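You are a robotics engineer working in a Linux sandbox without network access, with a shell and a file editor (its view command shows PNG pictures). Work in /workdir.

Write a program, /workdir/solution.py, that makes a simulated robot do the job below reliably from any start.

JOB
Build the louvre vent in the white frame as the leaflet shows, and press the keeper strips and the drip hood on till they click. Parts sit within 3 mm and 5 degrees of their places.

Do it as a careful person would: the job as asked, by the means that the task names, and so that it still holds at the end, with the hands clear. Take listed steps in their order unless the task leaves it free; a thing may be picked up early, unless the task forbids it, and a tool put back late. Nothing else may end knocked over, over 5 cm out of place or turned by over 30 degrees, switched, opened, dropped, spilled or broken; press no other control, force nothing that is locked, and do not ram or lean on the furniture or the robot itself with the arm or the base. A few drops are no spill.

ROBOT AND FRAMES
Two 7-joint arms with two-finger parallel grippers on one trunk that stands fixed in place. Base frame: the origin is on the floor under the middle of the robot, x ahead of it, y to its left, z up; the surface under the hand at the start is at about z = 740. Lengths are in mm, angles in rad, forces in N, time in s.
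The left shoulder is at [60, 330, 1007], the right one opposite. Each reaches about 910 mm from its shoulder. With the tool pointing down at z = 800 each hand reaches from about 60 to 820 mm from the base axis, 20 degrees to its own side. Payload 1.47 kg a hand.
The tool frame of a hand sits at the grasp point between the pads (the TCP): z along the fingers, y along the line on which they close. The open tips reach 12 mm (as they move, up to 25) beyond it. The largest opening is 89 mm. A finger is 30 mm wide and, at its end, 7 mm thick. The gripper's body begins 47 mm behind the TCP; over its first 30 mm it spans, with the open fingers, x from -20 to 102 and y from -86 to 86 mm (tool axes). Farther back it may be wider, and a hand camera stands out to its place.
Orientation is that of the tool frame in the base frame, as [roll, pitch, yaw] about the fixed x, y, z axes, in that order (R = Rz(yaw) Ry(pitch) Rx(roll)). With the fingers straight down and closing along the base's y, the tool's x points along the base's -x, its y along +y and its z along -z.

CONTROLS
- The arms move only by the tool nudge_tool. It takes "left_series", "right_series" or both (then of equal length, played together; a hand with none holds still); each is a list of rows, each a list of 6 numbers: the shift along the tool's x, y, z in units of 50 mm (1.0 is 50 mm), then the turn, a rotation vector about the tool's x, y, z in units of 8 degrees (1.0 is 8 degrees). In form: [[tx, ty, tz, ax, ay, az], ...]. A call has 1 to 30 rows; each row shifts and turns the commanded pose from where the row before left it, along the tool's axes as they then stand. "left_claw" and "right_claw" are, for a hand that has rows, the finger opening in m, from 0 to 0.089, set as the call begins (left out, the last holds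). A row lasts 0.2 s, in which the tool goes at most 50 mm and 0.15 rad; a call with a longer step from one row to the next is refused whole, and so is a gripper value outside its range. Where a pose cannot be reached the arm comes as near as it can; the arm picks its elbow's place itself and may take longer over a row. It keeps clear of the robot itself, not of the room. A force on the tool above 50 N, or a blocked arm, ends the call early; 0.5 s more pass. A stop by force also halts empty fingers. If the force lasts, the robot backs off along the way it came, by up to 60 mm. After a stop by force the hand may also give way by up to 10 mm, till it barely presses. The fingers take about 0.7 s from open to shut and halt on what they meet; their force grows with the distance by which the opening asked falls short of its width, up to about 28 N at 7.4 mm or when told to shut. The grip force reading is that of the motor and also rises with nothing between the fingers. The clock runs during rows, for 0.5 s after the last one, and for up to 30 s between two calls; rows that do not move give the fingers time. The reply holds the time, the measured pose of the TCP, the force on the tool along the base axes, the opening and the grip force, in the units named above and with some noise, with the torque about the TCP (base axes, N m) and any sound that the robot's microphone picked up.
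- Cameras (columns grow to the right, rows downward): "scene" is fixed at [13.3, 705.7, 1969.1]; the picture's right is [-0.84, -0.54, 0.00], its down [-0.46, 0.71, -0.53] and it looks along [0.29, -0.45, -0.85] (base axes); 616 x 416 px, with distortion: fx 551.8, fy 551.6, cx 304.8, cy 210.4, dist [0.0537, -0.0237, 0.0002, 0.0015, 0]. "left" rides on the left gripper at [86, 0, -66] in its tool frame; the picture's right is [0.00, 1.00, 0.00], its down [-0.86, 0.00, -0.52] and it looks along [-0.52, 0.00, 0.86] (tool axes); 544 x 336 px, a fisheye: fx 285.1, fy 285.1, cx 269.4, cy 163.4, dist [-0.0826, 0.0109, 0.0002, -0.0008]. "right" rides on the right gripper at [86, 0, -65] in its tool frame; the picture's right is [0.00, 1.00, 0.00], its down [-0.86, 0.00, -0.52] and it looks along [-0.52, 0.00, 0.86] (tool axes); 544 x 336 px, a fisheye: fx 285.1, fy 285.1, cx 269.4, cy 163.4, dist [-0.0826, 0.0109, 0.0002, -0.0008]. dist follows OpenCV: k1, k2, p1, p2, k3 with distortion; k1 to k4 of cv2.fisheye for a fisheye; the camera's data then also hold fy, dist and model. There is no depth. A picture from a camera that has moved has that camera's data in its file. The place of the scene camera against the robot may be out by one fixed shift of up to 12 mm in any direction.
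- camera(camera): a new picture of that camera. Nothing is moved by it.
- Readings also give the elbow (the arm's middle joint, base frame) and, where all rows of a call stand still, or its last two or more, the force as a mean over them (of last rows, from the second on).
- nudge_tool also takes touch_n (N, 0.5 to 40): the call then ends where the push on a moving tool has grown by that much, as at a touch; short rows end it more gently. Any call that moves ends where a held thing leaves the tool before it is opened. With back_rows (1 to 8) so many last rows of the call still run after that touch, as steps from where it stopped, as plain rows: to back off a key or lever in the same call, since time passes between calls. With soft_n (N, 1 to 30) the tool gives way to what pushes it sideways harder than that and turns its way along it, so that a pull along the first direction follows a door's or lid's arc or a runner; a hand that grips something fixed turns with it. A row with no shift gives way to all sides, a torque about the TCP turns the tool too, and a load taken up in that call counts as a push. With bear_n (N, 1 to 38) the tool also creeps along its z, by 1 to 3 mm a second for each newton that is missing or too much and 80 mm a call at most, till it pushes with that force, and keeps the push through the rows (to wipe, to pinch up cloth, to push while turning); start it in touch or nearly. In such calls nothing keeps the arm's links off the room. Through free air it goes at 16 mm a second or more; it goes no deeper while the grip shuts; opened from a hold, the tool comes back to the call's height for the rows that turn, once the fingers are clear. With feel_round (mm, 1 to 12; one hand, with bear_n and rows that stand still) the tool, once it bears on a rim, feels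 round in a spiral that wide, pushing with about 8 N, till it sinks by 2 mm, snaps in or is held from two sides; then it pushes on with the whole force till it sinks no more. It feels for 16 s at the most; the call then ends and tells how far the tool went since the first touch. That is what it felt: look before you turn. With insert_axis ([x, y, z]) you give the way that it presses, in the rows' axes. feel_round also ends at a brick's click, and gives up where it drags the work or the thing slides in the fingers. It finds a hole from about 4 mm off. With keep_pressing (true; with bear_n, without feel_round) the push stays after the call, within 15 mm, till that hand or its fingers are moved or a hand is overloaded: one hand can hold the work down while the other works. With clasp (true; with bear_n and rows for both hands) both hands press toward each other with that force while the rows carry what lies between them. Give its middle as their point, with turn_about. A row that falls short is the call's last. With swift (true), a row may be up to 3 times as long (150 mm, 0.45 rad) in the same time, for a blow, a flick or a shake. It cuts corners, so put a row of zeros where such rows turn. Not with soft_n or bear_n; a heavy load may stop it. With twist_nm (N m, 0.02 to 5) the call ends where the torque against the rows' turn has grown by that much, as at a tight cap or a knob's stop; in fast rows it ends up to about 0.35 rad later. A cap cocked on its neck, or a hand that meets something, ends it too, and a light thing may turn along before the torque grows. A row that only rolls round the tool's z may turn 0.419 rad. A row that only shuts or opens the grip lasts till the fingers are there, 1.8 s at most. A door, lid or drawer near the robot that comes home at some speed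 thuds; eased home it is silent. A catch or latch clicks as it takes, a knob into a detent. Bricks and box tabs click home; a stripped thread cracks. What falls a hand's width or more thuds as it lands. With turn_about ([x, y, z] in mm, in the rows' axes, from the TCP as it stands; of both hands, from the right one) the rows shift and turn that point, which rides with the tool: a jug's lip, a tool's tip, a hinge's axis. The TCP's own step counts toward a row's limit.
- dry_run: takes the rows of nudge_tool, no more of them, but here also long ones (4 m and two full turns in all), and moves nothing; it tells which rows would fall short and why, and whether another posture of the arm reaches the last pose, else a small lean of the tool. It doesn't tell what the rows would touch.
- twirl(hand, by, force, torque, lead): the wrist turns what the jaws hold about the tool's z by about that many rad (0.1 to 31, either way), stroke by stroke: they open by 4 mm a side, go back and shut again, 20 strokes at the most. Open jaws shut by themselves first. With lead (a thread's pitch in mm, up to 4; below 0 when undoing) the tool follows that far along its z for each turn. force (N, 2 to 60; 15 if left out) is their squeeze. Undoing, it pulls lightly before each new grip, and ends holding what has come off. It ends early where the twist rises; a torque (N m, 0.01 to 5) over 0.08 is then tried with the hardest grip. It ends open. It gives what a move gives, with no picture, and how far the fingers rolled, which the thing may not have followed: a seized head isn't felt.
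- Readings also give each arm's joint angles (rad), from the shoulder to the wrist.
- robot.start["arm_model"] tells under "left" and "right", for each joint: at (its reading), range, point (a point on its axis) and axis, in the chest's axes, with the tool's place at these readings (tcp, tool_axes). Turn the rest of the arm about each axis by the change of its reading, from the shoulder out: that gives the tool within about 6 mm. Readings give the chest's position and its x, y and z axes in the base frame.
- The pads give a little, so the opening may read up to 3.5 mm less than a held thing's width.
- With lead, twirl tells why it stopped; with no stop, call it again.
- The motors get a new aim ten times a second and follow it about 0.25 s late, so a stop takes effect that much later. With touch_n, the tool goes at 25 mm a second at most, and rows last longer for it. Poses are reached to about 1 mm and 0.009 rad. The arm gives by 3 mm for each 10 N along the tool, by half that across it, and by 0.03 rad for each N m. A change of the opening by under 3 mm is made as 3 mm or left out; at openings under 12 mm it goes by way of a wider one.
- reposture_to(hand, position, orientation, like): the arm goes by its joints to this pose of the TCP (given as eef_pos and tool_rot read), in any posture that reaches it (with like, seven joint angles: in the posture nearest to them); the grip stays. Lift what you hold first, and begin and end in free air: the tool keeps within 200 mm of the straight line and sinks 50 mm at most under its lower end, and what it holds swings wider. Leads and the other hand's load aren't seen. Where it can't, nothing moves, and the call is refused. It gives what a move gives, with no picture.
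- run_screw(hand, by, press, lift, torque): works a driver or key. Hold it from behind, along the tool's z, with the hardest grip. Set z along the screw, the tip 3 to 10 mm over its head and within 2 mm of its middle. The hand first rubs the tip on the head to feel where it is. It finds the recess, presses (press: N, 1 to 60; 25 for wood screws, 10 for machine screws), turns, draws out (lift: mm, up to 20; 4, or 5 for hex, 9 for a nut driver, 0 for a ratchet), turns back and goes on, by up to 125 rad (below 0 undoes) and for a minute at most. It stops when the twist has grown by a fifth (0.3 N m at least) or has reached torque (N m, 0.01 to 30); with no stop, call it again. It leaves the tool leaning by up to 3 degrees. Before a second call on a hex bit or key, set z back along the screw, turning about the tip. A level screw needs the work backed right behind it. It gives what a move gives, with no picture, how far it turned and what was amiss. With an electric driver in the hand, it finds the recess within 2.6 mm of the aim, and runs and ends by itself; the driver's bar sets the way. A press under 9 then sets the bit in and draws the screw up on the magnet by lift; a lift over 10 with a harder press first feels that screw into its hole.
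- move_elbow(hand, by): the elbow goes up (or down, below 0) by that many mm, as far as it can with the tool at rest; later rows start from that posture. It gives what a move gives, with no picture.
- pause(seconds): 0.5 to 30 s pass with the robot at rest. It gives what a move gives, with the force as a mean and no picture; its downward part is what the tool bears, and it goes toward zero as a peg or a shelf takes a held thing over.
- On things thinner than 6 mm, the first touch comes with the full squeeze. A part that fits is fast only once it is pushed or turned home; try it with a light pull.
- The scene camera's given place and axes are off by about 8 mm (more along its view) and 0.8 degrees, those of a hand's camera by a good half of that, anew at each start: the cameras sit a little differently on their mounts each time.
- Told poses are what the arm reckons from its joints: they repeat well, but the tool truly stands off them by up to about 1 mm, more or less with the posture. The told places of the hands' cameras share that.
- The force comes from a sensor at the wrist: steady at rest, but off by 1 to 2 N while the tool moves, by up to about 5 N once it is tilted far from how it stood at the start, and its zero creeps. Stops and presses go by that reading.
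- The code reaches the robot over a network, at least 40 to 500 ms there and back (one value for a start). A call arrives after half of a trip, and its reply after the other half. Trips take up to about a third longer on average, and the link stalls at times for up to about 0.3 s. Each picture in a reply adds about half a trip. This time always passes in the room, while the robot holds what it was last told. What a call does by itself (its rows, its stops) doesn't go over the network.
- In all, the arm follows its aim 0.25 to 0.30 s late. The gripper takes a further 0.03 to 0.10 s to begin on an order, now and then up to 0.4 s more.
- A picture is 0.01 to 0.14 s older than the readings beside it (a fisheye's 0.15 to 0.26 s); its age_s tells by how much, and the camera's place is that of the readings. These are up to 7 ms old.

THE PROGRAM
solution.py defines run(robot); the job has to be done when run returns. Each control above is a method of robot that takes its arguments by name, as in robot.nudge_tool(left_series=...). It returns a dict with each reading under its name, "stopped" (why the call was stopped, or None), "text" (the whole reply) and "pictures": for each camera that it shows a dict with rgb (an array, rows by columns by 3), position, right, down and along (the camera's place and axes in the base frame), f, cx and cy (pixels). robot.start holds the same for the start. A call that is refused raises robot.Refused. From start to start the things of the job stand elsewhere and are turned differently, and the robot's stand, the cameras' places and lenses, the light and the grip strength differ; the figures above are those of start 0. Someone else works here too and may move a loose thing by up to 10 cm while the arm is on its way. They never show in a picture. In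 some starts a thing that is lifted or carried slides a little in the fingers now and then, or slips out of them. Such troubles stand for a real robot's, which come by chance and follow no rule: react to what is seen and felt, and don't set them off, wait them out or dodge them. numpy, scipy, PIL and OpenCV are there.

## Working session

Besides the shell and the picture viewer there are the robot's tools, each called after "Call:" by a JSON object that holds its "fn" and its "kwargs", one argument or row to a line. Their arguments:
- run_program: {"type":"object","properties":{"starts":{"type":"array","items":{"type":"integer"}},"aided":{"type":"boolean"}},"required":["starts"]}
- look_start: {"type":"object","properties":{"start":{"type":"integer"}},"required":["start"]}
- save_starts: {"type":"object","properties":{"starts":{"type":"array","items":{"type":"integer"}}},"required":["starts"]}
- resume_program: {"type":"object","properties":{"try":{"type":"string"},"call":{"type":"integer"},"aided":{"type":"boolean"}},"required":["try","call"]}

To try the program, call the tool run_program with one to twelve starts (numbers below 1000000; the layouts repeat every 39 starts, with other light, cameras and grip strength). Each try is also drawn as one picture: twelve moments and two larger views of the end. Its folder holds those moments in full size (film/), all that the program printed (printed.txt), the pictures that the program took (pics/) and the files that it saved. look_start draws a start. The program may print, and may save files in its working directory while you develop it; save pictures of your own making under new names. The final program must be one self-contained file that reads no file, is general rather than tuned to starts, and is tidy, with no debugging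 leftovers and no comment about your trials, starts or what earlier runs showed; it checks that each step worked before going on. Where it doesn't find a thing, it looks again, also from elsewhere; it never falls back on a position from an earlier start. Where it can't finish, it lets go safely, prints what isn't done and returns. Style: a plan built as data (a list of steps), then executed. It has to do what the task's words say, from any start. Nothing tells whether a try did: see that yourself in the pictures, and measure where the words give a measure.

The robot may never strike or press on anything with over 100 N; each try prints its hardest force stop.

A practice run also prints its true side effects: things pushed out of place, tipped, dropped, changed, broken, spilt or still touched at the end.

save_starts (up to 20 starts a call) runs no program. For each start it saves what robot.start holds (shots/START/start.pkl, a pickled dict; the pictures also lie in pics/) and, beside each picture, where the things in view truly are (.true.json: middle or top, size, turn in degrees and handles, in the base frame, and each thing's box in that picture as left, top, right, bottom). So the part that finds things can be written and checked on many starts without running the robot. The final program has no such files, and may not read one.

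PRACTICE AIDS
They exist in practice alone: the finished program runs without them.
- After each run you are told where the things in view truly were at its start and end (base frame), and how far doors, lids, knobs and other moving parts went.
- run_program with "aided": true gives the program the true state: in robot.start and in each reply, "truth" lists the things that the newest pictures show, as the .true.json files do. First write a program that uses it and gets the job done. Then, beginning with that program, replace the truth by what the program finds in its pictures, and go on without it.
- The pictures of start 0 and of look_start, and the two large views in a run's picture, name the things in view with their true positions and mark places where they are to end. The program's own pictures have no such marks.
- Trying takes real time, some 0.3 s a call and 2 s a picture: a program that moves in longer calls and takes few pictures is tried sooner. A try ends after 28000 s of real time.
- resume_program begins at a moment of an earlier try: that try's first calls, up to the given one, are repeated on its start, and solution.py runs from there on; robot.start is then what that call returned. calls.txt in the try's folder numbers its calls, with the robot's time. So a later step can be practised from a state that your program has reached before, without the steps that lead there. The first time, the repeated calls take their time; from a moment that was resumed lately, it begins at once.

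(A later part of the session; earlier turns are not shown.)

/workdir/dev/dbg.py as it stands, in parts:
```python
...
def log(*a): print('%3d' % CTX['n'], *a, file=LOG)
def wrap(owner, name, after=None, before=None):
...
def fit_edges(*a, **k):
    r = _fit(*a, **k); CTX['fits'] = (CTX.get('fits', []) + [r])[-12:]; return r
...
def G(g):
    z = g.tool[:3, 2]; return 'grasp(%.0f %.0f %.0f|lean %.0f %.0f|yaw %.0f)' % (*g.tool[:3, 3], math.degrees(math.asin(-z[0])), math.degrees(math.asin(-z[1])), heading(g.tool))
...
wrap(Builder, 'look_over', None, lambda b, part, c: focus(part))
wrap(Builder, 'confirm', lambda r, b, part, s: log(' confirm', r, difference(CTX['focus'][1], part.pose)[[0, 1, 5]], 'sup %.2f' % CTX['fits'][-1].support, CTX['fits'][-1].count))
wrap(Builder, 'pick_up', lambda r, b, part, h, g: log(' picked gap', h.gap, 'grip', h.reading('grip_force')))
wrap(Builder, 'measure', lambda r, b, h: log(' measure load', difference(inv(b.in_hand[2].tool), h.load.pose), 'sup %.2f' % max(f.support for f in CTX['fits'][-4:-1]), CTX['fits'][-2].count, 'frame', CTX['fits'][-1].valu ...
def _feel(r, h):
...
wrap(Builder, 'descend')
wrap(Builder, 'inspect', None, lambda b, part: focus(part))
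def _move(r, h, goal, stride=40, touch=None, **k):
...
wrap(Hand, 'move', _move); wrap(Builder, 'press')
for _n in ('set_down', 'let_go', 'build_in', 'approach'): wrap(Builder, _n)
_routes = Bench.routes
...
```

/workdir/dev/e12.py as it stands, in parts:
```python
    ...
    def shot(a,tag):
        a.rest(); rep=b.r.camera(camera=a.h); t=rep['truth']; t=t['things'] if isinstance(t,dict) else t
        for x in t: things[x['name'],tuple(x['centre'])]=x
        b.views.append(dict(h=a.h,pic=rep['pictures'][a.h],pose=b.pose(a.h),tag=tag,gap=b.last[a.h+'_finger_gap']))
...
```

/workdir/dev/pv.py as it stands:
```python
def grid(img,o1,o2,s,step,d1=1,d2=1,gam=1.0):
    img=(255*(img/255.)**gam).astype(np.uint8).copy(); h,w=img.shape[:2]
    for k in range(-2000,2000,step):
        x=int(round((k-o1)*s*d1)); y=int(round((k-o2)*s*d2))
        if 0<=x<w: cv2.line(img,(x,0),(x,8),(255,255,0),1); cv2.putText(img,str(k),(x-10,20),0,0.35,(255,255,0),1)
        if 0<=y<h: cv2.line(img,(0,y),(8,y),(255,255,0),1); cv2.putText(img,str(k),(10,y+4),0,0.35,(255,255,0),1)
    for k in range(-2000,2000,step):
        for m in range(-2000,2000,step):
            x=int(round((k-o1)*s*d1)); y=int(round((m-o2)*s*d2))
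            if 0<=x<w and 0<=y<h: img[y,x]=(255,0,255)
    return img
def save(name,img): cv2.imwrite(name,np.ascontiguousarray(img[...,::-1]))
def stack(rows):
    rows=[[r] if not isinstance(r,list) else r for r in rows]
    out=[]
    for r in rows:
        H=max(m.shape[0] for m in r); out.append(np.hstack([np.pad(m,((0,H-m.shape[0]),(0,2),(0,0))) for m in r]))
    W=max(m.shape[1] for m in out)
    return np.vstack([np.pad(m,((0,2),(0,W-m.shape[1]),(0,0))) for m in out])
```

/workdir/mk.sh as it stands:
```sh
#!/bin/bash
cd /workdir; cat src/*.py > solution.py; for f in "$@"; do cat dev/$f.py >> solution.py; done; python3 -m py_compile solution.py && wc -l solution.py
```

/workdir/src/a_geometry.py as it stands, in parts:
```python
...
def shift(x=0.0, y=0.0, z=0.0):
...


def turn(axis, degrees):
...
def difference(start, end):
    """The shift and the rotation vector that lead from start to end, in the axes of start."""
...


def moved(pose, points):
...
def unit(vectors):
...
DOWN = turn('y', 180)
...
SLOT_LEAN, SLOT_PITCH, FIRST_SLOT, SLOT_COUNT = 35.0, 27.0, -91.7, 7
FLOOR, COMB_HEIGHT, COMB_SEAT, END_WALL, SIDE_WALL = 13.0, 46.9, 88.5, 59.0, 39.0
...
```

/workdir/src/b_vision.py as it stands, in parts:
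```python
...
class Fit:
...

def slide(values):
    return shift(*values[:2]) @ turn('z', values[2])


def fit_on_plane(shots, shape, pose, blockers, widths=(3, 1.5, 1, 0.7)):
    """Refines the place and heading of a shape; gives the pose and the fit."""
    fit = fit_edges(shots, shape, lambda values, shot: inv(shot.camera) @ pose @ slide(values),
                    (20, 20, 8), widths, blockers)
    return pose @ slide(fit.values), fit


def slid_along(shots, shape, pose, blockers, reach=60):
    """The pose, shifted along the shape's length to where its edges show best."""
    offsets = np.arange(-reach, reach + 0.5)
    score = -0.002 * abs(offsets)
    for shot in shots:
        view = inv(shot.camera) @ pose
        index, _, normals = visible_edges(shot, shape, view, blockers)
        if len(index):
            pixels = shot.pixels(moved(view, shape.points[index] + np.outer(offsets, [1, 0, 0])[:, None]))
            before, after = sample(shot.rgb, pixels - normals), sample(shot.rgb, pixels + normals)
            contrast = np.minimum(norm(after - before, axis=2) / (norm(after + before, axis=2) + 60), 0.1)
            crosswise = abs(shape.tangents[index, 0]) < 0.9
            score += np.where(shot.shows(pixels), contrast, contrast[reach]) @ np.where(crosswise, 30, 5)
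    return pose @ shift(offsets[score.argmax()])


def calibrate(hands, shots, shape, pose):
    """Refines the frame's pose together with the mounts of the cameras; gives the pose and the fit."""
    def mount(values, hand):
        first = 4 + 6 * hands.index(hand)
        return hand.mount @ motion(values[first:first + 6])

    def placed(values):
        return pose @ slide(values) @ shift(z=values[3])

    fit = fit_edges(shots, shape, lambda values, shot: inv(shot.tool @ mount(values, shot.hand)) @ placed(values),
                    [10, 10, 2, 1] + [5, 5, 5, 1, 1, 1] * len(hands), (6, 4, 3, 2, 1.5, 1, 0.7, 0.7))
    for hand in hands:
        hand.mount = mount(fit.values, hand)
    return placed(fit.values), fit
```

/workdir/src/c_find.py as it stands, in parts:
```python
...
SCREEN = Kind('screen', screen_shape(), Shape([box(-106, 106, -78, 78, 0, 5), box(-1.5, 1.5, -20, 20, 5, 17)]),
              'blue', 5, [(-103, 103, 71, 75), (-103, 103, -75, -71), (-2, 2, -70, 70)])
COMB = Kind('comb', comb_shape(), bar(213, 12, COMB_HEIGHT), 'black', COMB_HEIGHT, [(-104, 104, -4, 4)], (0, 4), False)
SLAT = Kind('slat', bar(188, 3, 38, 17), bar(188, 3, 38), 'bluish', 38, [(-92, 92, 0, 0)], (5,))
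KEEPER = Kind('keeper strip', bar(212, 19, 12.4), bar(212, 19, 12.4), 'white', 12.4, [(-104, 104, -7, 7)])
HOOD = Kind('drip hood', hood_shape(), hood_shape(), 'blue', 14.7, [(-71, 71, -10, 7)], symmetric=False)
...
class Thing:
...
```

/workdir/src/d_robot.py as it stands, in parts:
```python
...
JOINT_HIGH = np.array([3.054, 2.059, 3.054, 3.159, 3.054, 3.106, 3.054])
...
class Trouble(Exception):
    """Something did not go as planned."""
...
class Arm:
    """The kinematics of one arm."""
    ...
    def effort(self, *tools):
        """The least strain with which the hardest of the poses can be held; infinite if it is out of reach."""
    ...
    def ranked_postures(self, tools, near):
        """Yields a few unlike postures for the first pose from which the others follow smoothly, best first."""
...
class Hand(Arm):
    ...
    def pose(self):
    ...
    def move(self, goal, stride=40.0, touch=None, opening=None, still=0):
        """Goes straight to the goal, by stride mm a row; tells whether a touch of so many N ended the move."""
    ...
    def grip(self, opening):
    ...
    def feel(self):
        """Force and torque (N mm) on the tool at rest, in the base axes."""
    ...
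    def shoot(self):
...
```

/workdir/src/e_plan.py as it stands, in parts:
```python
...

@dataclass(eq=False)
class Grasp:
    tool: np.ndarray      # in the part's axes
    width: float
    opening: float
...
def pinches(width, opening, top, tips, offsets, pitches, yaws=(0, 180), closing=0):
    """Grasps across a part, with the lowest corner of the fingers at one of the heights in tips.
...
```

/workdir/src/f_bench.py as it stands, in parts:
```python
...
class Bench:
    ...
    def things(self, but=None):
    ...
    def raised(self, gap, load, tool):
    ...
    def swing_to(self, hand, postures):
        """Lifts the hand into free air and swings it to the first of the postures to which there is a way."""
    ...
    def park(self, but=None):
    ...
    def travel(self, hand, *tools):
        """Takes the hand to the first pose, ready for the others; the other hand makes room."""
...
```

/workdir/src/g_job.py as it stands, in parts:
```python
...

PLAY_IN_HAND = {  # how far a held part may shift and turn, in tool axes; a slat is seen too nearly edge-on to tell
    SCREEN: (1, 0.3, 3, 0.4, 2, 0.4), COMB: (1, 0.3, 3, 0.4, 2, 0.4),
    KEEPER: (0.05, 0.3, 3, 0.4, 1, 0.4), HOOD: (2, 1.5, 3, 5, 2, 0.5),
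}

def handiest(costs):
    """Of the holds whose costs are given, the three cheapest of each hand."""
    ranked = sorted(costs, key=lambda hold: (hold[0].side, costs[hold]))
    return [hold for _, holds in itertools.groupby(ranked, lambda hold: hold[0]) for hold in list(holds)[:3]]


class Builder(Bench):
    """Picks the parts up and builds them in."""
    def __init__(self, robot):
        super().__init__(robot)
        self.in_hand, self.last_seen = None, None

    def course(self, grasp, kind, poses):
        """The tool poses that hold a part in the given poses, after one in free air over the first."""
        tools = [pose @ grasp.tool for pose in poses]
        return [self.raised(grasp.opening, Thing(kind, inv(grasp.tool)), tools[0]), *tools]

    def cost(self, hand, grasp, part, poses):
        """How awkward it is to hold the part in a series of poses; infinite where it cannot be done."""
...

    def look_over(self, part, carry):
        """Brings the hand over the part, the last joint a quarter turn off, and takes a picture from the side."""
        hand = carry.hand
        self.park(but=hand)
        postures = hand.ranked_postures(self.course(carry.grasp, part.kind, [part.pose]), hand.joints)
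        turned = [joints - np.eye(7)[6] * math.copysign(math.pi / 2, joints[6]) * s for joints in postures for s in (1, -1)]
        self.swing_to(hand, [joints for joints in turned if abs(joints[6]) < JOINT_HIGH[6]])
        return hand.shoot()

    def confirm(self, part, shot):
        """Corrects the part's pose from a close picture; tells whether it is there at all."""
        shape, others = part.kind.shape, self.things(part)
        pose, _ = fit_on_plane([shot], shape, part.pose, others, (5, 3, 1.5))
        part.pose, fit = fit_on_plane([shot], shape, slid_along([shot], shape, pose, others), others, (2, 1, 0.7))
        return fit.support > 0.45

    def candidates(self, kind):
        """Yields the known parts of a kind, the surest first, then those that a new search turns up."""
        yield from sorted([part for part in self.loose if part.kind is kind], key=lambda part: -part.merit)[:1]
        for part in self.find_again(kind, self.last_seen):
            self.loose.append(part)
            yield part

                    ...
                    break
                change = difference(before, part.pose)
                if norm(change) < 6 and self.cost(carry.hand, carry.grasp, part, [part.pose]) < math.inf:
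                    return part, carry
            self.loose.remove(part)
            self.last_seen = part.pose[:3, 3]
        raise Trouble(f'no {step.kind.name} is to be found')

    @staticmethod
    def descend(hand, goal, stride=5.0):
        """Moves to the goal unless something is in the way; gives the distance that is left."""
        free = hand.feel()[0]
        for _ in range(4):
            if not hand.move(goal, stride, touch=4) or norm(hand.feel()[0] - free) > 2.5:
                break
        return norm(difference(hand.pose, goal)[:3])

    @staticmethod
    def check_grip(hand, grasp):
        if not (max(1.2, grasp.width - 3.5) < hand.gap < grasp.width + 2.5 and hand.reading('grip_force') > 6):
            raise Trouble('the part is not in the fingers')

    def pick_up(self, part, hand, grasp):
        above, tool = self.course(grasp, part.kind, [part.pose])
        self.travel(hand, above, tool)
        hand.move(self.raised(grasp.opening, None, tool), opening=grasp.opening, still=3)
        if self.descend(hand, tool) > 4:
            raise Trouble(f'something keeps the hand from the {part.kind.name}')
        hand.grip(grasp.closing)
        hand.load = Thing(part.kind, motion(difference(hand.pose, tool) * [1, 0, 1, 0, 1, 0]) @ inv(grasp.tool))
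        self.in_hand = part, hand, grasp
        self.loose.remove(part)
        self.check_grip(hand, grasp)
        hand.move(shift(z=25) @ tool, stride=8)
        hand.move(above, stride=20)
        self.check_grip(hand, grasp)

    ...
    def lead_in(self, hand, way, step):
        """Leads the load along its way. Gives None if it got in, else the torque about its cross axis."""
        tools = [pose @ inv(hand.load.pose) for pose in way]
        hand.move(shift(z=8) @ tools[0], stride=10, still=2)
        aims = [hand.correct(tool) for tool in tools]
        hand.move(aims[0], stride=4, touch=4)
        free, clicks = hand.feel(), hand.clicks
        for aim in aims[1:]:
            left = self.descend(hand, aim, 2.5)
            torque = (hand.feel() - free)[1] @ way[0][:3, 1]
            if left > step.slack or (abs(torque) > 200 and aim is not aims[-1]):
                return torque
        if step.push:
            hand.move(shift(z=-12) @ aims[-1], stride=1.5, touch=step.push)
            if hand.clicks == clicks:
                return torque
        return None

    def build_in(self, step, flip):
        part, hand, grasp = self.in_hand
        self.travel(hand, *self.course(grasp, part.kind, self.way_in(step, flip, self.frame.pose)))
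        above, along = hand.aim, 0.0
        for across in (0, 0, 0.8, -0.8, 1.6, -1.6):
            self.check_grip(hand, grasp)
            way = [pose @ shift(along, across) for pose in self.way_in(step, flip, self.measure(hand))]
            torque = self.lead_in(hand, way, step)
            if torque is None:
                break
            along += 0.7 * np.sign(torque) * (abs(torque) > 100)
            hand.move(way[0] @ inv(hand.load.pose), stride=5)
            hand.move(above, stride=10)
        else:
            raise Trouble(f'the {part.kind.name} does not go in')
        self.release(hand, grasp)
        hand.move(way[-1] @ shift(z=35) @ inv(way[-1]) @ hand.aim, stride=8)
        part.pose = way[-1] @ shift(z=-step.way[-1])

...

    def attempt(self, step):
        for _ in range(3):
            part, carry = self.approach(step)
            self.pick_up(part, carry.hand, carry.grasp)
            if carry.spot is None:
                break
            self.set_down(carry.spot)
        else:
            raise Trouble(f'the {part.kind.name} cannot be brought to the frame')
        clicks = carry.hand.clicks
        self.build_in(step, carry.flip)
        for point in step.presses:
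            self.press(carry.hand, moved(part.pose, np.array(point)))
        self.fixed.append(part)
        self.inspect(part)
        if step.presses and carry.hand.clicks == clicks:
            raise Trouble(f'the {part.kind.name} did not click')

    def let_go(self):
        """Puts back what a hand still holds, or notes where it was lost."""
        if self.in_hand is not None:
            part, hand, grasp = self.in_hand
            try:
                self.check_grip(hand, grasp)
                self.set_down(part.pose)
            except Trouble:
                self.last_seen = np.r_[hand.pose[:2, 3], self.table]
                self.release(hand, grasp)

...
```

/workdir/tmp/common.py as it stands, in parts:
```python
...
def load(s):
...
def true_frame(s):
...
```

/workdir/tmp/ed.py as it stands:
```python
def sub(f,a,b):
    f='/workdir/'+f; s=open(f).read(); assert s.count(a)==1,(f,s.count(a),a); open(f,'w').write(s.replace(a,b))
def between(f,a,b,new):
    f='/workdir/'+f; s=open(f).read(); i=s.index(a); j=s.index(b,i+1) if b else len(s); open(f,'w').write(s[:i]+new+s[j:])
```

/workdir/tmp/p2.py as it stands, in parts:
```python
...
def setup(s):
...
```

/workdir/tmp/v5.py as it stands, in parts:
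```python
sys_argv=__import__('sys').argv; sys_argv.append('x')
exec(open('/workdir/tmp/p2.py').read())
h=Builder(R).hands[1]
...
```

View /workdir/tmp/a.png

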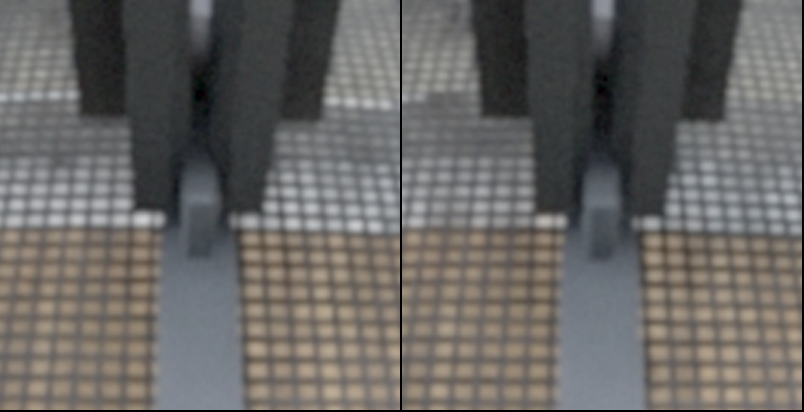

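```bash
cd /workdir && export OMP_NUM_THREADS=1 OPENBLAS_NUM_THREADS=1 && cat tmp/p1.py tmp/p2.py; cat > tmp/p3.py <<'E'
exec(open('/workdir/tmp/common.py').read())
for f in sorted(glob.glob('/workdir/src/[def]_*.py')): exec(compile(open(f).read(),f,'exec'))
A=[Arm('left'),Arm('right')]
for s in range(39):
    F=true_frame(s); out=[]
    for name,pts,yaw in (('hood',[(108.6,45,62),(108.6,-45,62)],90),('s6',[(70,120,62),(70,-120,62)],90),('s0',[(-92,120,62),(-92,-120,62)],90),('kl',[(70,88,69),(-70,88,69)],0),('kr',[(70,-88,69),(-70,-88,69)],0)):
        e=[a.effort(*[F@shift(*p)@shift(z=24+h)@turn('z',yaw+y)@DOWN for p in pts for h in (0,45)]) for a in A for y in (0,180)]
        out.append('%s %.1f'%(name,min(e)))
    print(s,F[:2,3],*out)
E
python3 tmp/p3.py | awk 'NR%3==0 || $0 ~ /inf/'
```

```text
exec(open('/workdir/tmp/common.py').read().replace('[abc]_','[a-g]_'))
class R:
    start=pickle.load(open('/workdir/shots/0/start.pkl','rb')) if os.path.exists('/workdir/shots/0/start.pkl') else None
def G(g):
    z = g.tool[:3, 2]; return '(%.0f,%.0f|%.0f,%.0f)' % (g.tool[0, 3], g.tool[2,3], math.degrees(math.asin(-z[0])), math.degrees(math.asin(-z[1])))
for s in (map(int,sys.argv[1:]) if len(sys.argv)>1 else range(39)):
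    b=Builder(R); F=truth(s,FRAME)[0]; b.frame=Thing(FRAME,F); b.fixed=[b.frame]
    L=[t for t in lay[s] if t['name']=='leaflet']
    if L: b.fixed.append(Thing(LEAFLET,shift(*L[0]['centre'][:2],740)@turn('z',L[0]['yaw'])@shift(0,-96.5)))
    for k in (SCREEN,COMB,KEEPER,HOOD,SLAT): b.loose+=[Thing(k,p) for p in truth(s,k)]
    b.racks=[Thing(RACKS[p.kind],p.pose@shift(z=740-p.pose[2,3])) for p in b.loose if p.pose[2,3]>742]
    out=[]; t=time.time()
    for st in PLAN:
        part=[p for p in b.loose if p.kind is st.kind][0]; o=st.kind.name[0]
        try:
            for i in range(3):
                c=b.plan_carry(part,st); o+=c.hand.side[0].upper()+G(c.grasp)
                if c.spot is None: break
                part.pose=c.spot; o+='>'
        except Trouble as e: o+=' FAIL'
        b.loose.remove(part); part.pose=F@st.seat; b.fixed.append(part)
        if st.kind is not SLAT or st.way[1]!=13 or '|0,0' not in o.replace('-0','0') or '>' in o: out.append(o.replace('-0,','0,').replace('-0)','0)'))
    print(s,'%.0fs'%(time.time()-t),' '.join(out),flush=True)
src=open('/workdir/tmp/p1.py').read()
exec(src.split('for s in (map')[0])
def setup(s):
    b=Builder(R); F=truth(s,FRAME)[0]; b.frame=Thing(FRAME,F); b.fixed=[b.frame]
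    L=[t for t in lay[s] if t['name']=='leaflet']
    if L: b.fixed.append(Thing(LEAFLET,shift(*L[0]['centre'][:2],740)@turn('z',L[0]['yaw'])@shift(0,-96.5)))
    for k in (SCREEN,COMB,KEEPER,HOOD,SLAT): b.loose+=[Thing(k,p) for p in truth(s,k)]
    b.racks=[Thing(RACKS[p.kind],p.pose@shift(z=740-p.pose[2,3])) for p in b.loose if p.pose[2,3]>742]
    return b,F
if __name__=='__main__' and len(sys.argv)==1:
  b,F=setup(1)
  for k in (0,1,2):
    for tip in (20,24):
        g=list(pinches(3,12,(tip,),(12,),(0,)))[0]
        print(k,tip,[ (h,round(float(clearance(hand_shape(12),F@slot(k)@shift(z=h)@g.tool,b.fixed)),1)) for h in (0,4,8,13,22,24,26,28)])
  for s in (32,38):
    b,F=setup(s); hood=[p for p in b.loose if p.kind is HOOD][0]; b.loose=[hood]
    print(s,'picks',[(h.side,G(g),round(c,1)) for (h,g),c in b.holds(hood,[hood.pose]).items()])
    print(s,'ends',[(h.side,G(g),round(c,1)) for (h,g),c in b.holds(hood,b.way_in(PLAN[-1],np.eye(4),F)).items()])
    for g in GRASPS[HOOD][:2]:
        for h in b.hands: print(h.side,G(g),h.course(F@PLAN[-1].seat@g.tool))
2 [515. -65.] hood 0.0 s6 0.1 s0 0.1 kl 0.0 kr 0.0
5 [515.  85.] hood 0.0 s6 0.0 s0 0.0 kl 0.0 kr 0.0
7 [615. -15.] hood inf s6 inf s0 0.1 kl 0.4 kr 0.1
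8 [515. -15.] hood 0.2 s6 0.6 s0 0.1 kl 0.0 kr 0.0
11 [465.  85.] hood 0.0 s6 0.0 s0 0.1 kl 0.0 kr 0.0
12 [565.  35.] hood 2.3 s6 inf s0 0.1 kl 0.0 kr 0.0
14 [465. 135.] hood 0.0 s6 0.0 s0 0.1 kl 0.0 kr 0.0
16 [615.  85.] hood inf s6 inf s0 0.0 kl 0.0 kr inf
17 [565.  35.] hood 2.3 s6 inf s0 0.1 kl 0.0 kr 0.0
18 [565.  35.] hood 2.3 s6 inf s0 0.1 kl 0.0 kr 0.0
19 [615.  35.] hood inf s6 inf s0 0.0 kl 0.0 kr 0.7
20 [565. -15.] hood inf s6 inf s0 0.1 kl 0.0 kr 0.0
23 [565. -15.] hood inf s6 inf s0 0.1 kl 0.0 kr 0.0
26 [465. -65.] hood 0.0 s6 0.0 s0 0.1 kl 0.0 kr 0.0
27 [565.  35.] hood 2.3 s6 inf s0 0.1 kl 0.0 kr 0.0
29 [565. -65.] hood 0.9 s6 1.2 s0 0.0 kl 0.0 kr 0.0
30 [615. -65.] hood inf s6 inf s0 0.0 kl 1.8 kr 0.0
32 [665. 135.] hood inf s6 inf s0 0.0 kl 0.7 kr inf
33 [615. -15.] hood inf s6 inf s0 0.1 kl 0.4 kr 0.1
34 [615. -65.] hood inf s6 inf s0 0.0 kl 1.8 kr 0.0
35 [615. -15.] hood inf s6 inf s0 0.1 kl 0.4 kr 0.1
38 [665.  35.] hood inf s6 inf s0 0.1 kl inf kr inf
```

```bash
cd /workdir && cat > tmp/e.py <<'E'
exec(open('/workdir/tmp/ed.py').read())
between('src/e_plan.py','\n\n@dataclass\nclass Step:',None,'''FINGER_TIPS = [*pinches(0, 0, 1.2, (0,), (0,), (0, -15, 15, -30, 30, -45), (0, 90, 180, 270))]


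@dataclass
class Step:
    task: str
    kind: Kind
    seat: np.ndarray      # where the part belongs, in the frame's axes
    way: tuple            # heights over the seat: start of the way in, places to feel that it runs free, end
    slack: float          # so far short of the end it may be let go
    top: np.ndarray       # where the finger tips feel for the seated part, in its axes
    push: float = 0       # with so many N a part that clicks is pushed while it is still held
    presses: tuple = ()   # places along a part that clicks at which the finger tips press it home
    sweep: np.ndarray = None  # the line along which the finger tips meet a raised end of a slat


def slot(k):
    """The seat of the slat in slot k, counted from the red block."""
    mouth = shift(FIRST_SLOT + k * SLOT_PITCH, 0, FLOOR + COMB_HEIGHT)
    return mouth @ turn('y', -SLOT_LEAN) @ turn('z', 90) @ shift(z=-44)


SIDES = (('left', 1), ('right', -1))
UPRIGHT = turn('x', SLOT_LEAN)
PLAN = [
    Step('lay the insect screen into the frame', SCREEN, shift(z=FLOOR), (56, 42, 0), 10, shift(z=17) @ turn('z', 90)),
    *[Step(f'stand a comb along the {side} wall', COMB, shift(0, s * (COMB_SEAT - 0.7), FLOOR), (56, 42, 22, 0), 3.5,
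           shift(2, 0, COMB_HEIGHT)) for side, s in SIDES],
    *[Step(f'slide slat {SLOT_COUNT - k} into its slots', SLAT, slot(k), (56, 5), 20, shift(z=38),
           sweep=shift(0, -4, 49)) for k in range(SLOT_COUNT - 1, 0, -1)],
    Step('start the last slat in its slots by the near wall and let it slide home', SLAT, slot(0), (56, 25.5), 8,
         shift(0, -1.5, 38) @ UPRIGHT @ shift(y=3), sweep=shift(z=47) @ UPRIGHT @ shift(y=2.5)),
    *[Step(f'press a keeper strip onto the {side} comb', KEEPER, shift(0, s * COMB_SEAT, 56.7), (18, 0), 11,
           shift(z=12.4), push=20, presses=(0, 70, -70)) for side, s in SIDES],
    Step('press the drip hood onto the far wall', HOOD, shift(116.1, 0, 48) @ turn('z', -90), (22, 0), 8,
         shift(0, -7.5, 14.7), presses=(0, 45, -45)),
]
''')
between('src/g_job.py','PLAY_IN_HAND = {','\n\ndef handiest','''PLAY_IN_HAND = {COMB: (1, 0.3, 3, 0.4, 2, 0.4), HOOD: (2, 1.5, 3, 5, 2, 0.5)}  # shifts and turns, in tool axes
''')
between('src/g_job.py','    def look_over(','    def candidates(','''    def look_over(self, part, carry):
        """Brings the hand over the part and takes two pictures, the first with the last joint a quarter turn off."""
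        hand, course = carry.hand, self.course(carry.grasp, part.kind, [part.pose])
        self.park(but=hand)
        turned = [joints - np.eye(7)[6] * math.copysign(math.pi / 2, joints[6]) * s
                  for joints in hand.ranked_postures(course, hand.joints) for s in (1, -1)]
        self.swing_to(hand, [joints for joints in turned if abs(joints[6]) < JOINT_HIGH[6]])
        from_the_side = hand.shoot()
        self.travel(hand, *course)
        return [from_the_side, hand.shoot()]

    def confirm(self, part, shots):
        """Corrects the part's pose from close pictures; tells whether it is there at all."""
        shape, others = part.kind.shape, self.things(part)
        rough = slid_along(shots, shape, fit_on_plane(shots, shape, part.pose, others, (5, 3, 1.5))[0], others)
        trials = [fit_on_plane(shots, shape, pose, others, (2, 1.5, 1, 1), rise=1) for pose in (part.pose, rough)]
        part.pose, fit = trials[norm(difference(trials[0][0], trials[1][0])) > 3 or trials[1][1].support > trials[0][1].support]
        return fit.support > 0.45

''')
between('src/g_job.py','    @staticmethod\n    def descend','    @staticmethod\n    def check_grip','''    @staticmethod
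    def descend(hand, goal, stride=5.0):
        """Moves toward the goal for as long as it gets on; gives the distance that is left."""
        left = math.inf
        while True:
            touched = hand.move(goal, stride, touch=4)
            before, left = left, norm(difference(hand.pose, goal)[:3])
            if not touched or left > before - 1:
                return left

''')
sub('src/g_job.py','''        self.travel(hand, above, tool)
        hand.move(self.raised(''','''        hand.move(self.raised(''')
between('src/g_job.py','        hand.move(aims[0], stride=4, touch=4)','    def build_in','''        self.descend(hand, aims[0], 4)
        free, clicks = hand.feel(), hand.clicks
        for aim in aims[1:]:
            left = self.descend(hand, aim, 2.5)
            torque = (hand.feel() - free)[1] @ way[0][:3, 1]
            if left > step.slack or (abs(torque) > 200 and aim is not aims[-1]):
                return torque
        if step.push:
            hand.move(shift(z=-12) @ aims[-1], stride=1.5, touch=step.push)
            if hand.clicks == clicks:
                return torque
        return None

''')
between('src/g_job.py','    @staticmethod\n    def press','    def attempt','''    def stroke(self, part, start, end, force):
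        """Moves shut finger tips from start through end till they meet the force; gives how far short they stay."""
        costs = {(hand, tips): tips.cost + self.cost(hand, tips, part, [start, end]) + (hand is not self.hand_at_frame)
                 for hand in self.hands for tips in FINGER_TIPS}
        hand, tips = min(costs, key=costs.get)
        if costs[hand, tips] == math.inf:
            raise Trouble(f'the finger tips cannot get at the {part.kind.name}')
        if hand.gap > 1:
            hand.grip(0)
        direction = unit(end[:3, 3] - start[:3, 3])
        self.travel(hand, *self.course(tips, None, [start, end]))
        hand.move(start @ tips.tool, stride=12)
        hand.move(shift(*direction * (4 + force / 2)) @ end @ tips.tool, stride=2, touch=force)
        short = direction @ (end @ tips.tool - hand.pose)[:3, 3]
        hand.move(start @ tips.tool, stride=10)
        return short

    def press(self, part, spot, force):
        """Presses on a spot of the part; gives how much higher than in its seat the part is there."""
        return self.stroke(part, part.pose @ spot @ shift(z=22), part.pose @ spot, force)

    def settle(self, part, step, clicks):
        """Presses the part home, if need be after sweeping a raised end off a wall; tells whether it is seated."""
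        for _ in range(3):
            heights = [self.press(part, shift(along) @ step.top, 28) for along in step.presses]
            heights = heights[-2:] or [self.press(part, step.top, 6)]
            if max(np.abs(heights)) < 2.5 and (not step.presses or self.clicks > clicks):
                return True
            for end in (1, -1) if step.sweep is not None else ():
                self.stroke(part, *[part.pose @ shift(end * along) @ step.sweep for along in (125, 95)], 5)
        return False

''')
between('src/g_job.py','        clicks = carry.hand.clicks','    def let_go','''        clicks, self.hand_at_frame = self.clicks, carry.hand
        self.build_in(step, carry.flip)
        if not self.settle(part, step, clicks):
            raise Trouble(f'the {part.kind.name} is not in its seat')
        self.fixed.append(part)

''')
sub('src/g_job.py','''        self.in_hand, self.last_seen = None, None
''','''        self.in_hand, self.last_seen, self.hand_at_frame = None, None, None

    @property
    def clicks(self):
        return sum(hand.clicks for hand in self.hands)
''')
sub('src/g_job.py','''self.raised(grasp.opening, Thing(kind, inv(grasp.tool)), tools[0])''','''self.raised(grasp.opening, kind and Thing(kind, inv(grasp.tool)), tools[0])''')
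between('src/b_vision.py','def slide(values)','def slid_along','''def slide(values):
    return shift(*values[:3]) @ turn('z', values[3])


def fit_on_plane(shots, shape, pose, blockers, widths=(3, 1.5, 1, 0.7), rise=0.01):
    """Refines the place and heading of a shape, and its height by about rise; gives the pose and the fit."""
    fit = fit_edges(shots, shape, lambda values, shot: inv(shot.camera) @ pose @ slide(values),
                    (20, 20, rise, 8), widths, blockers)
    return pose @ slide(fit.values), fit


''')
sub('src/b_vision.py','''    def placed(values):
        return pose @ slide(values) @ shift(z=values[3])

    fit = fit_edges(shots, shape, lambda values, shot: inv(shot.tool @ mount(values, shot.hand)) @ placed(values),
                    [10, 10, 2, 1] +''','''    fit = fit_edges(shots, shape, lambda values, shot: inv(shot.tool @ mount(values, shot.hand)) @ pose @ slide(values),
                    [10, 10, 1, 2] +''')
sub('src/b_vision.py','return placed(fit.values), fit','return pose @ slide(fit.values), fit')
sub('dev/dbg.py',"[[0, 1, 5]], 'sup %.2f' % CTX['fits'][-1].support, CTX['fits'][-1].count))","[[0, 1, 2, 5]], 'sup %.2f %.2f' % (CTX['fits'][-2].support, CTX['fits'][-1].support), CTX['fits'][-1].count))")
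between('dev/dbg.py',"wrap(Builder, 'inspect'","for _n in","""wrap(Builder, 'stroke', lambda r, b, part, s, e, f: log('  stroke', f, 'N short %.1f' % r, difference(part.pose, e)[:3]))
""")
sub('dev/dbg.py',"""log(' measure load', difference(inv(b.in_hand[2].tool), h.load.pose), 'sup %.2f' % max(f.support for f in CTX['fits'][-4:-1]), CTX['fits'][-2].count, 'frame',""","""log(' measure', *(['load', difference(inv(b.in_hand[2].tool), h.load.pose), 'sup', np.array([f.support for f in CTX['fits'][-4:-1]])] if h.load.kind in PLAY_IN_HAND else []), 'frame',""")
E
python3 tmp/e.py && ./mk.sh dbg && export OMP_NUM_THREADS=1 OPENBLAS_NUM_THREADS=1 && cat > tmp/p4.py <<'E'
exec(open('/workdir/tmp/p2.py').read().split("if __name__")[0])
b,F=setup(1); st=PLAN[9]
print(difference(F,F@st.seat@st.top), difference(F,F@st.seat@st.sweep), moved(st.seat,np.array([[0,1.5,38],[0,-1.5,38],[0,0,56.5]])))
print(difference(F,F@PLAN[8].seat@PLAN[8].sweep), moved(PLAN[8].seat@PLAN[8].sweep,np.array([[0,7,0],[0,-7,0]])))
for s in (1,7,32,38):
    b,F=setup(s); b.loose=[]; out=[]
    for st in PLAN:
        part=Thing(st.kind,F@st.seat)
        J=[(part.pose@shift(a)@st.top@shift(z=22),part.pose@shift(a)@st.top) for a in st.presses or (0,)]
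        if st.sweep is not None: J+=[[part.pose@shift(e*a)@st.sweep for a in (125,95)] for e in (1,-1)]
        o=st.kind.name[0]+':'
        for j in J:
            c={(h,t):t.cost+b.cost(h,t,part,j) for h in b.hands for t in FINGER_TIPS}; h,t=min(c,key=c.get)
            o+=' %s%s%.1f'%(h.side[0],G(t).split('|')[1].replace('-0,','0,').replace('-0)','0)'),c[h,t])
        out.append(o); b.fixed.append(part)
    print(s,' | '.join(out))
E
python3 tmp/p4.py
```

```text
1340 solution.py
[-90.03   0.    55.85   0.    -0.    90.  ] [-95.92   0.    62.36   0.    -0.    90.  ] [[-89.49   0.    54.12]
 [-87.03  -0.    55.85]
 [-98.87   0.    70.14]]
[-64.29   0.    66.29 -27.41 -27.41  86.94] [[-70.03   0.    62.28]
 [-58.56  -0.    70.31]]
1 s: l0,0)0.0 | c: l0,0)0.0 | c: l0,0)0.0 | s: r0,0)0.3 l0,0)0.7 r0,0)0.8 | s: r0,0)0.2 l0,0)0.5 r0,0)0.6 | s: r0,0)0.3 l0,0)0.8 r0,0)0.8 | s: r0,0)0.3 l0,15)1.0 r0,0)1.5 | s: r0,0)0.3 r0,0)0.7 r0,0)0.8 | s: r0,0)0.3 r0,0)0.6 r0,0)0.8 | s: l0,0)0.0 l0,0)0.5 l0,0)0.6 | k: l0,0)0.0 l0,0)0.0 l0,0)0.0 | k: l0,0)0.0 l0,0)0.0 l0,0)0.0 | d: l0,0)0.0 l0,0)0.0 l0,0)0.0
7 s: r0,0)0.0 | c: l0,0)0.0 | c: r0,0)0.0 | s: r0,0)0.2 l0,0)0.7 r0,0)0.7 | s: l0,0)0.2 l0,0)0.5 r0,0)0.5 | s: l0,0)0.2 r0,0)0.6 l0,0)0.6 | s: l0,0)0.3 r0,0)1.3 r0,15)1.2 | s: l0,0)0.3 r0,0)0.6 l0,0)0.6 | s: l0,0)0.4 r0,0)0.7 l0,0)0.6 | s: r0,0)0.0 l0,0)0.6 r0,0)0.6 | k: l0,0)0.0 l0,0)0.3 l0,0)0.0 | k: r0,0)0.0 r0,0)0.1 r0,0)0.0 | d: r0,-15)1.6 r0,-15)1.0 l0,-15)1.3
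32 s: l0,0)0.0 | c: l0,0)0.0 | c: l0,0)0.2 | s: l0,0)0.1 l0,0)0.6 l0,0)0.7 | s: l0,0)0.1 l0,0)0.4 l0,0)0.5 | s: l0,0)0.1 l0,0)0.5 l0,0)0.6 | s: l0,0)0.2 l0,15)1.0 r0,0)1.3 | s: r0,0)0.2 l0,0)0.4 r0,0)0.6 | s: r0,0)0.2 l0,0)0.5 r0,0)0.6 | s: l0,0)0.0 l0,0)0.5 l0,0)0.6 | k: l0,0)0.0 l0,0)0.7 l0,0)0.0 | k: l0,0)0.2 l-15,0)1.4 l0,0)0.0 | d: l0,-15)1.6 l0,-30)2.1 l0,-15)1.2
38 s: l0,0)0.3 | c: l0,0)0.0 | c: r0,0)0.1 | s: l0,0)0.1 l0,0)0.7 r0,0)0.7 | s: l0,0)0.1 l0,0)0.4 r0,0)0.5 | s: l0,0)0.2 l0,0)0.6 r0,0)0.6 | s: r0,0)0.2 l0,15)1.2 l0,0)1.3 | s: r0,0)0.2 r0,0)0.6 l0,0)0.6 | s: r0,0)0.3 r0,0)0.6 l0,0)0.6 | s: l0,0)0.0 l0,0)0.6 r0,0)0.6 | k: l0,0)0.0 l-15,0)0.9 l0,0)0.0 | k: r0,0)0.1 r-15,0)1.3 r0,0)0.0 | d: l0,-30)2.3 r0,-30)2.5 l0,-30)2.2
```

```bash
cd /workdir && cat > tmp/e.py <<'E'
exec(open('/workdir/tmp/ed.py').read())
sub('src/e_plan.py',"(0, -15, 15, -30, 30, -45), (0, 90, 180, 270))]","(0, -15, 15, -30, 30, -45))]")
sub('src/e_plan.py',"shift(0, -7.5, 14.7), presses","shift(0, -7.5, 14.7) @ turn('z', 90), presses")
sub('src/g_job.py',"tips.cost + self.cost(hand, tips, part, [start, end]) + (hand is not self.hand_at_frame)","tips.cost + self.cost(hand, tips, part, [start, end]) + 3 * (hand is not self.hand_at_frame)")
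sub('src/g_job.py',"heights = heights[-2:] or","heights = heights or")
E
python3 tmp/e.py; cat > dev/err.py <<'E'
_measure = Builder.measure; _ERR = {'n': 0}
def measure(self, hand):
    pose = _measure(self, hand)
    if hand.load.kind is SLAT:
        _ERR['n'] += 1
        return pose @ shift(y={2: 2.5, 4: -2.5, 5: 4, 7: -2.5}.get(_ERR['n'], 0))
    return pose
Builder.measure = measure
E
./mk.sh dbg err
```

```text
1348 solution.py
```

Call:
{"fn": "run_program", "kwargs": {
  "starts": [1]
}}

```text
start 1: the program crashed; ended at 170 s after 91 calls; force stops 0; side effects: none; picture: runs/025_start1/film.png
truly, at the start (base frame, mm): insect screen middle [520.0, -265.0, 748.0], turned 67.0 degrees; black slat comb middle [531.0, -26.0, 767.0], turned -90.0 degrees; black slat comb middle [531.0, -78.0, 767.0], turned -90.0 degrees; louvre slat middle [431.0, 405.0, 764.0], turned -90.0 degrees; louvre slat middle [461.0, 405.0, 764.0], turned -90.0 degrees; louvre slat middle [491.0, 405.0, 764.0], turned -90.0 degrees; louvre slat middle [521.0, 405.0, 764.0], turned -90.0 degrees; louvre slat middle [551.0, 405.0, 764.0], turned -90.0 degrees; louvre slat middle [581.0, 405.0, 764.0], turned -90.0 degrees; louvre slat middle [611.0, 405.0, 764.0], turned -90.0 degrees; white keeper strip middle [660.0, 409.0, 746.0], turned 6.0 degrees; white keeper strip middle [767.0, 430.0, 746.0], turned -23.0 degrees; drip hood middle [746.0, -222.0, 747.0], turned 14.0 degrees; label middle [579.0, 665.0, 815.0], turned -90.0 degrees
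truly, at the end (base frame, mm): insect screen middle [520.0, -265.0, 748.0], turned 67.0 degrees; black slat comb middle [531.0, -26.0, 767.0], turned -90.0 degrees; black slat comb middle [531.0, -78.0, 767.0], turned -90.0 degrees; louvre slat middle [431.0, 405.0, 764.0], turned -90.0 degrees; louvre slat middle [461.0, 405.0, 764.0], turned -90.0 degrees; louvre slat middle [491.0, 405.0, 764.0], turned -90.0 degrees; louvre slat middle [521.0, 405.0, 764.0], turned -90.0 degrees; louvre slat middle [551.0, 405.0, 764.0], turned -90.0 degrees; louvre slat middle [581.0, 405.0, 764.0], turned -90.0 degrees; louvre slat middle [611.0, 405.0, 764.0], turned -90.0 degrees; white keeper strip middle [660.0, 409.0, 746.0], turned 6.0 degrees; white keeper strip middle [767.0, 430.0, 746.0], turned -23.0 degrees; drip hood middle [746.0, -222.0, 747.0], turned 14.0 degrees; tongued end channel middle [700.0, -547.0, 783.0], turned 86.0 degrees; label middle [579.0, 665.0, 815.0], turned -90.0 degrees; leaflet middle [840.0, 54.0, 873.0], turned -89.0 degrees
Traceback (most recent call last):
  File "solution.py", line 1337, in run
    try: _run(robot)
         ~~~~^^^^^^^
  File "solution.py", line 1251, in run
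    builder.carry_out(steps[0])
    ~~~~~~~~~~~~~~~~~^^^^^^^^^^
  File "solution.py", line 1239, in carry_out
    return self.attempt(step)
           ~~~~~~~~~~~~^^^^^^
  File "solution.py", line 1272, in g
    try: r = f(*a, **k)
             ~^^^^^^^^^
  File "solution.py", line 1212, in attempt
    part, carry = self.approach(step)
                  ~~~~~~~~~~~~~^^^^^^
  File "solution.py", line 1272, in g
    try: r = f(*a, **k)
             ~^^^^^^^^^
  File "solution.py", line 1076, in approach
    if not self.confirm(part, self.look_over(part, carry)):
           ~~~~~~~~~~~~^^^^^^^^^^^^^^^^^^^^^^^^^^^^^^^^^^^
  File "solution.py", line 1272, in g
    try: r = f(*a, **k)
             ~^^^^^^^^^
  File "solution.py", line 1061, in confirm
    part.pose, fit = trials[norm(difference(trials[0][0], trials[1][0])) > 3 or trials[1][1].support > trials[0][1].support]
                     ~~~~~~^^^^^^^^^^^^^^^^^^^^^^^^^^^^^^^^^^^^^^^^^^^^^^^^^^^^^^^^^^^^^^^^^^^^^^^^^^^^^^^^^^^^^^^^^^^^^^^^^
TypeError: list indices must be integers or slices, not numpy.bool
```

```bash
cd /workdir && cat > tmp/e.py <<'E'
exec(open('/workdir/tmp/ed.py').read())
between('src/g_job.py',"        part.pose, fit = trials[","        return fit.support > 0.45","        part.pose, fit = max(trials, key=lambda trial: trial[1].support)\n")
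E
python3 tmp/e.py; ./mk.sh dbg err
```

```text
1348 solution.py
```

Call:
{"fn": "run_program", "kwargs": {
  "starts": [1]
}}

```text
start 1: the program ran to its end; ended at 1009 s after 613 calls; force stops 0; side effects: none; picture: runs/026_start1/film.png
truly, at the start (base frame, mm): insect screen middle [520.0, -265.0, 748.0], turned 67.0 degrees; black slat comb middle [531.0, -26.0, 767.0], turned -90.0 degrees; black slat comb middle [531.0, -78.0, 767.0], turned -90.0 degrees; louvre slat middle [431.0, 405.0, 764.0], turned -90.0 degrees; louvre slat middle [461.0, 405.0, 764.0], turned -90.0 degrees; louvre slat middle [491.0, 405.0, 764.0], turned -90.0 degrees; louvre slat middle [521.0, 405.0, 764.0], turned -90.0 degrees; louvre slat middle [551.0, 405.0, 764.0], turned -90.0 degrees; louvre slat middle [581.0, 405.0, 764.0], turned -90.0 degrees; louvre slat middle [611.0, 405.0, 764.0], turned -90.0 degrees; white keeper strip middle [660.0, 409.0, 746.0], turned 6.0 degrees; white keeper strip middle [767.0, 430.0, 746.0], turned -23.0 degrees; drip hood middle [746.0, -222.0, 747.0], turned 14.0 degrees; label middle [579.0, 665.0, 815.0], turned -90.0 degrees
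truly, at the end (base frame, mm): insect screen middle [566.0, 135.0, 761.0], turned 90.0 degrees; black slat comb middle [565.0, 224.0, 777.0], turned -90.0 degrees; black slat comb middle [565.0, 47.0, 776.0], turned -90.0 degrees; louvre slat middle [431.0, 405.0, 764.0], turned -90.0 degrees; louvre slat middle [650.0, 135.0, 779.0], turned 90.0 degrees; louvre slat middle [569.0, 136.0, 779.0], turned -90.0 degrees; louvre slat middle [521.0, 405.0, 764.0], turned -90.0 degrees; louvre slat middle [623.0, 135.0, 779.0], turned 90.0 degrees; louvre slat middle [596.0, 135.0, 779.0], turned -90.0 degrees; louvre slat middle [536.0, 138.0, 787.0], turned 93.0 degrees; white keeper strip middle [660.0, 409.0, 746.0], turned 6.0 degrees; white keeper strip middle [767.0, 430.0, 746.0], turned -23.0 degrees; drip hood middle [746.0, -222.0, 747.0], turned 14.0 degrees; label middle [579.0, 665.0, 815.0], turned -90.0 degrees
truly, parts that move: mailer right inner wall turns from 90 (shut) to 0 (open) degrees: 0 at the start, 0 to 0 on the way, 0 at the end
Stopped: the slat does not go in. Not done: slide slat 5 into its slots; slide slat 6 into its slots; start the last slat in its slots by the near wall and let it slide home; press a keeper strip onto the left comb; press a keeper strip onto the right comb; press the drip hood onto the far wall
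```

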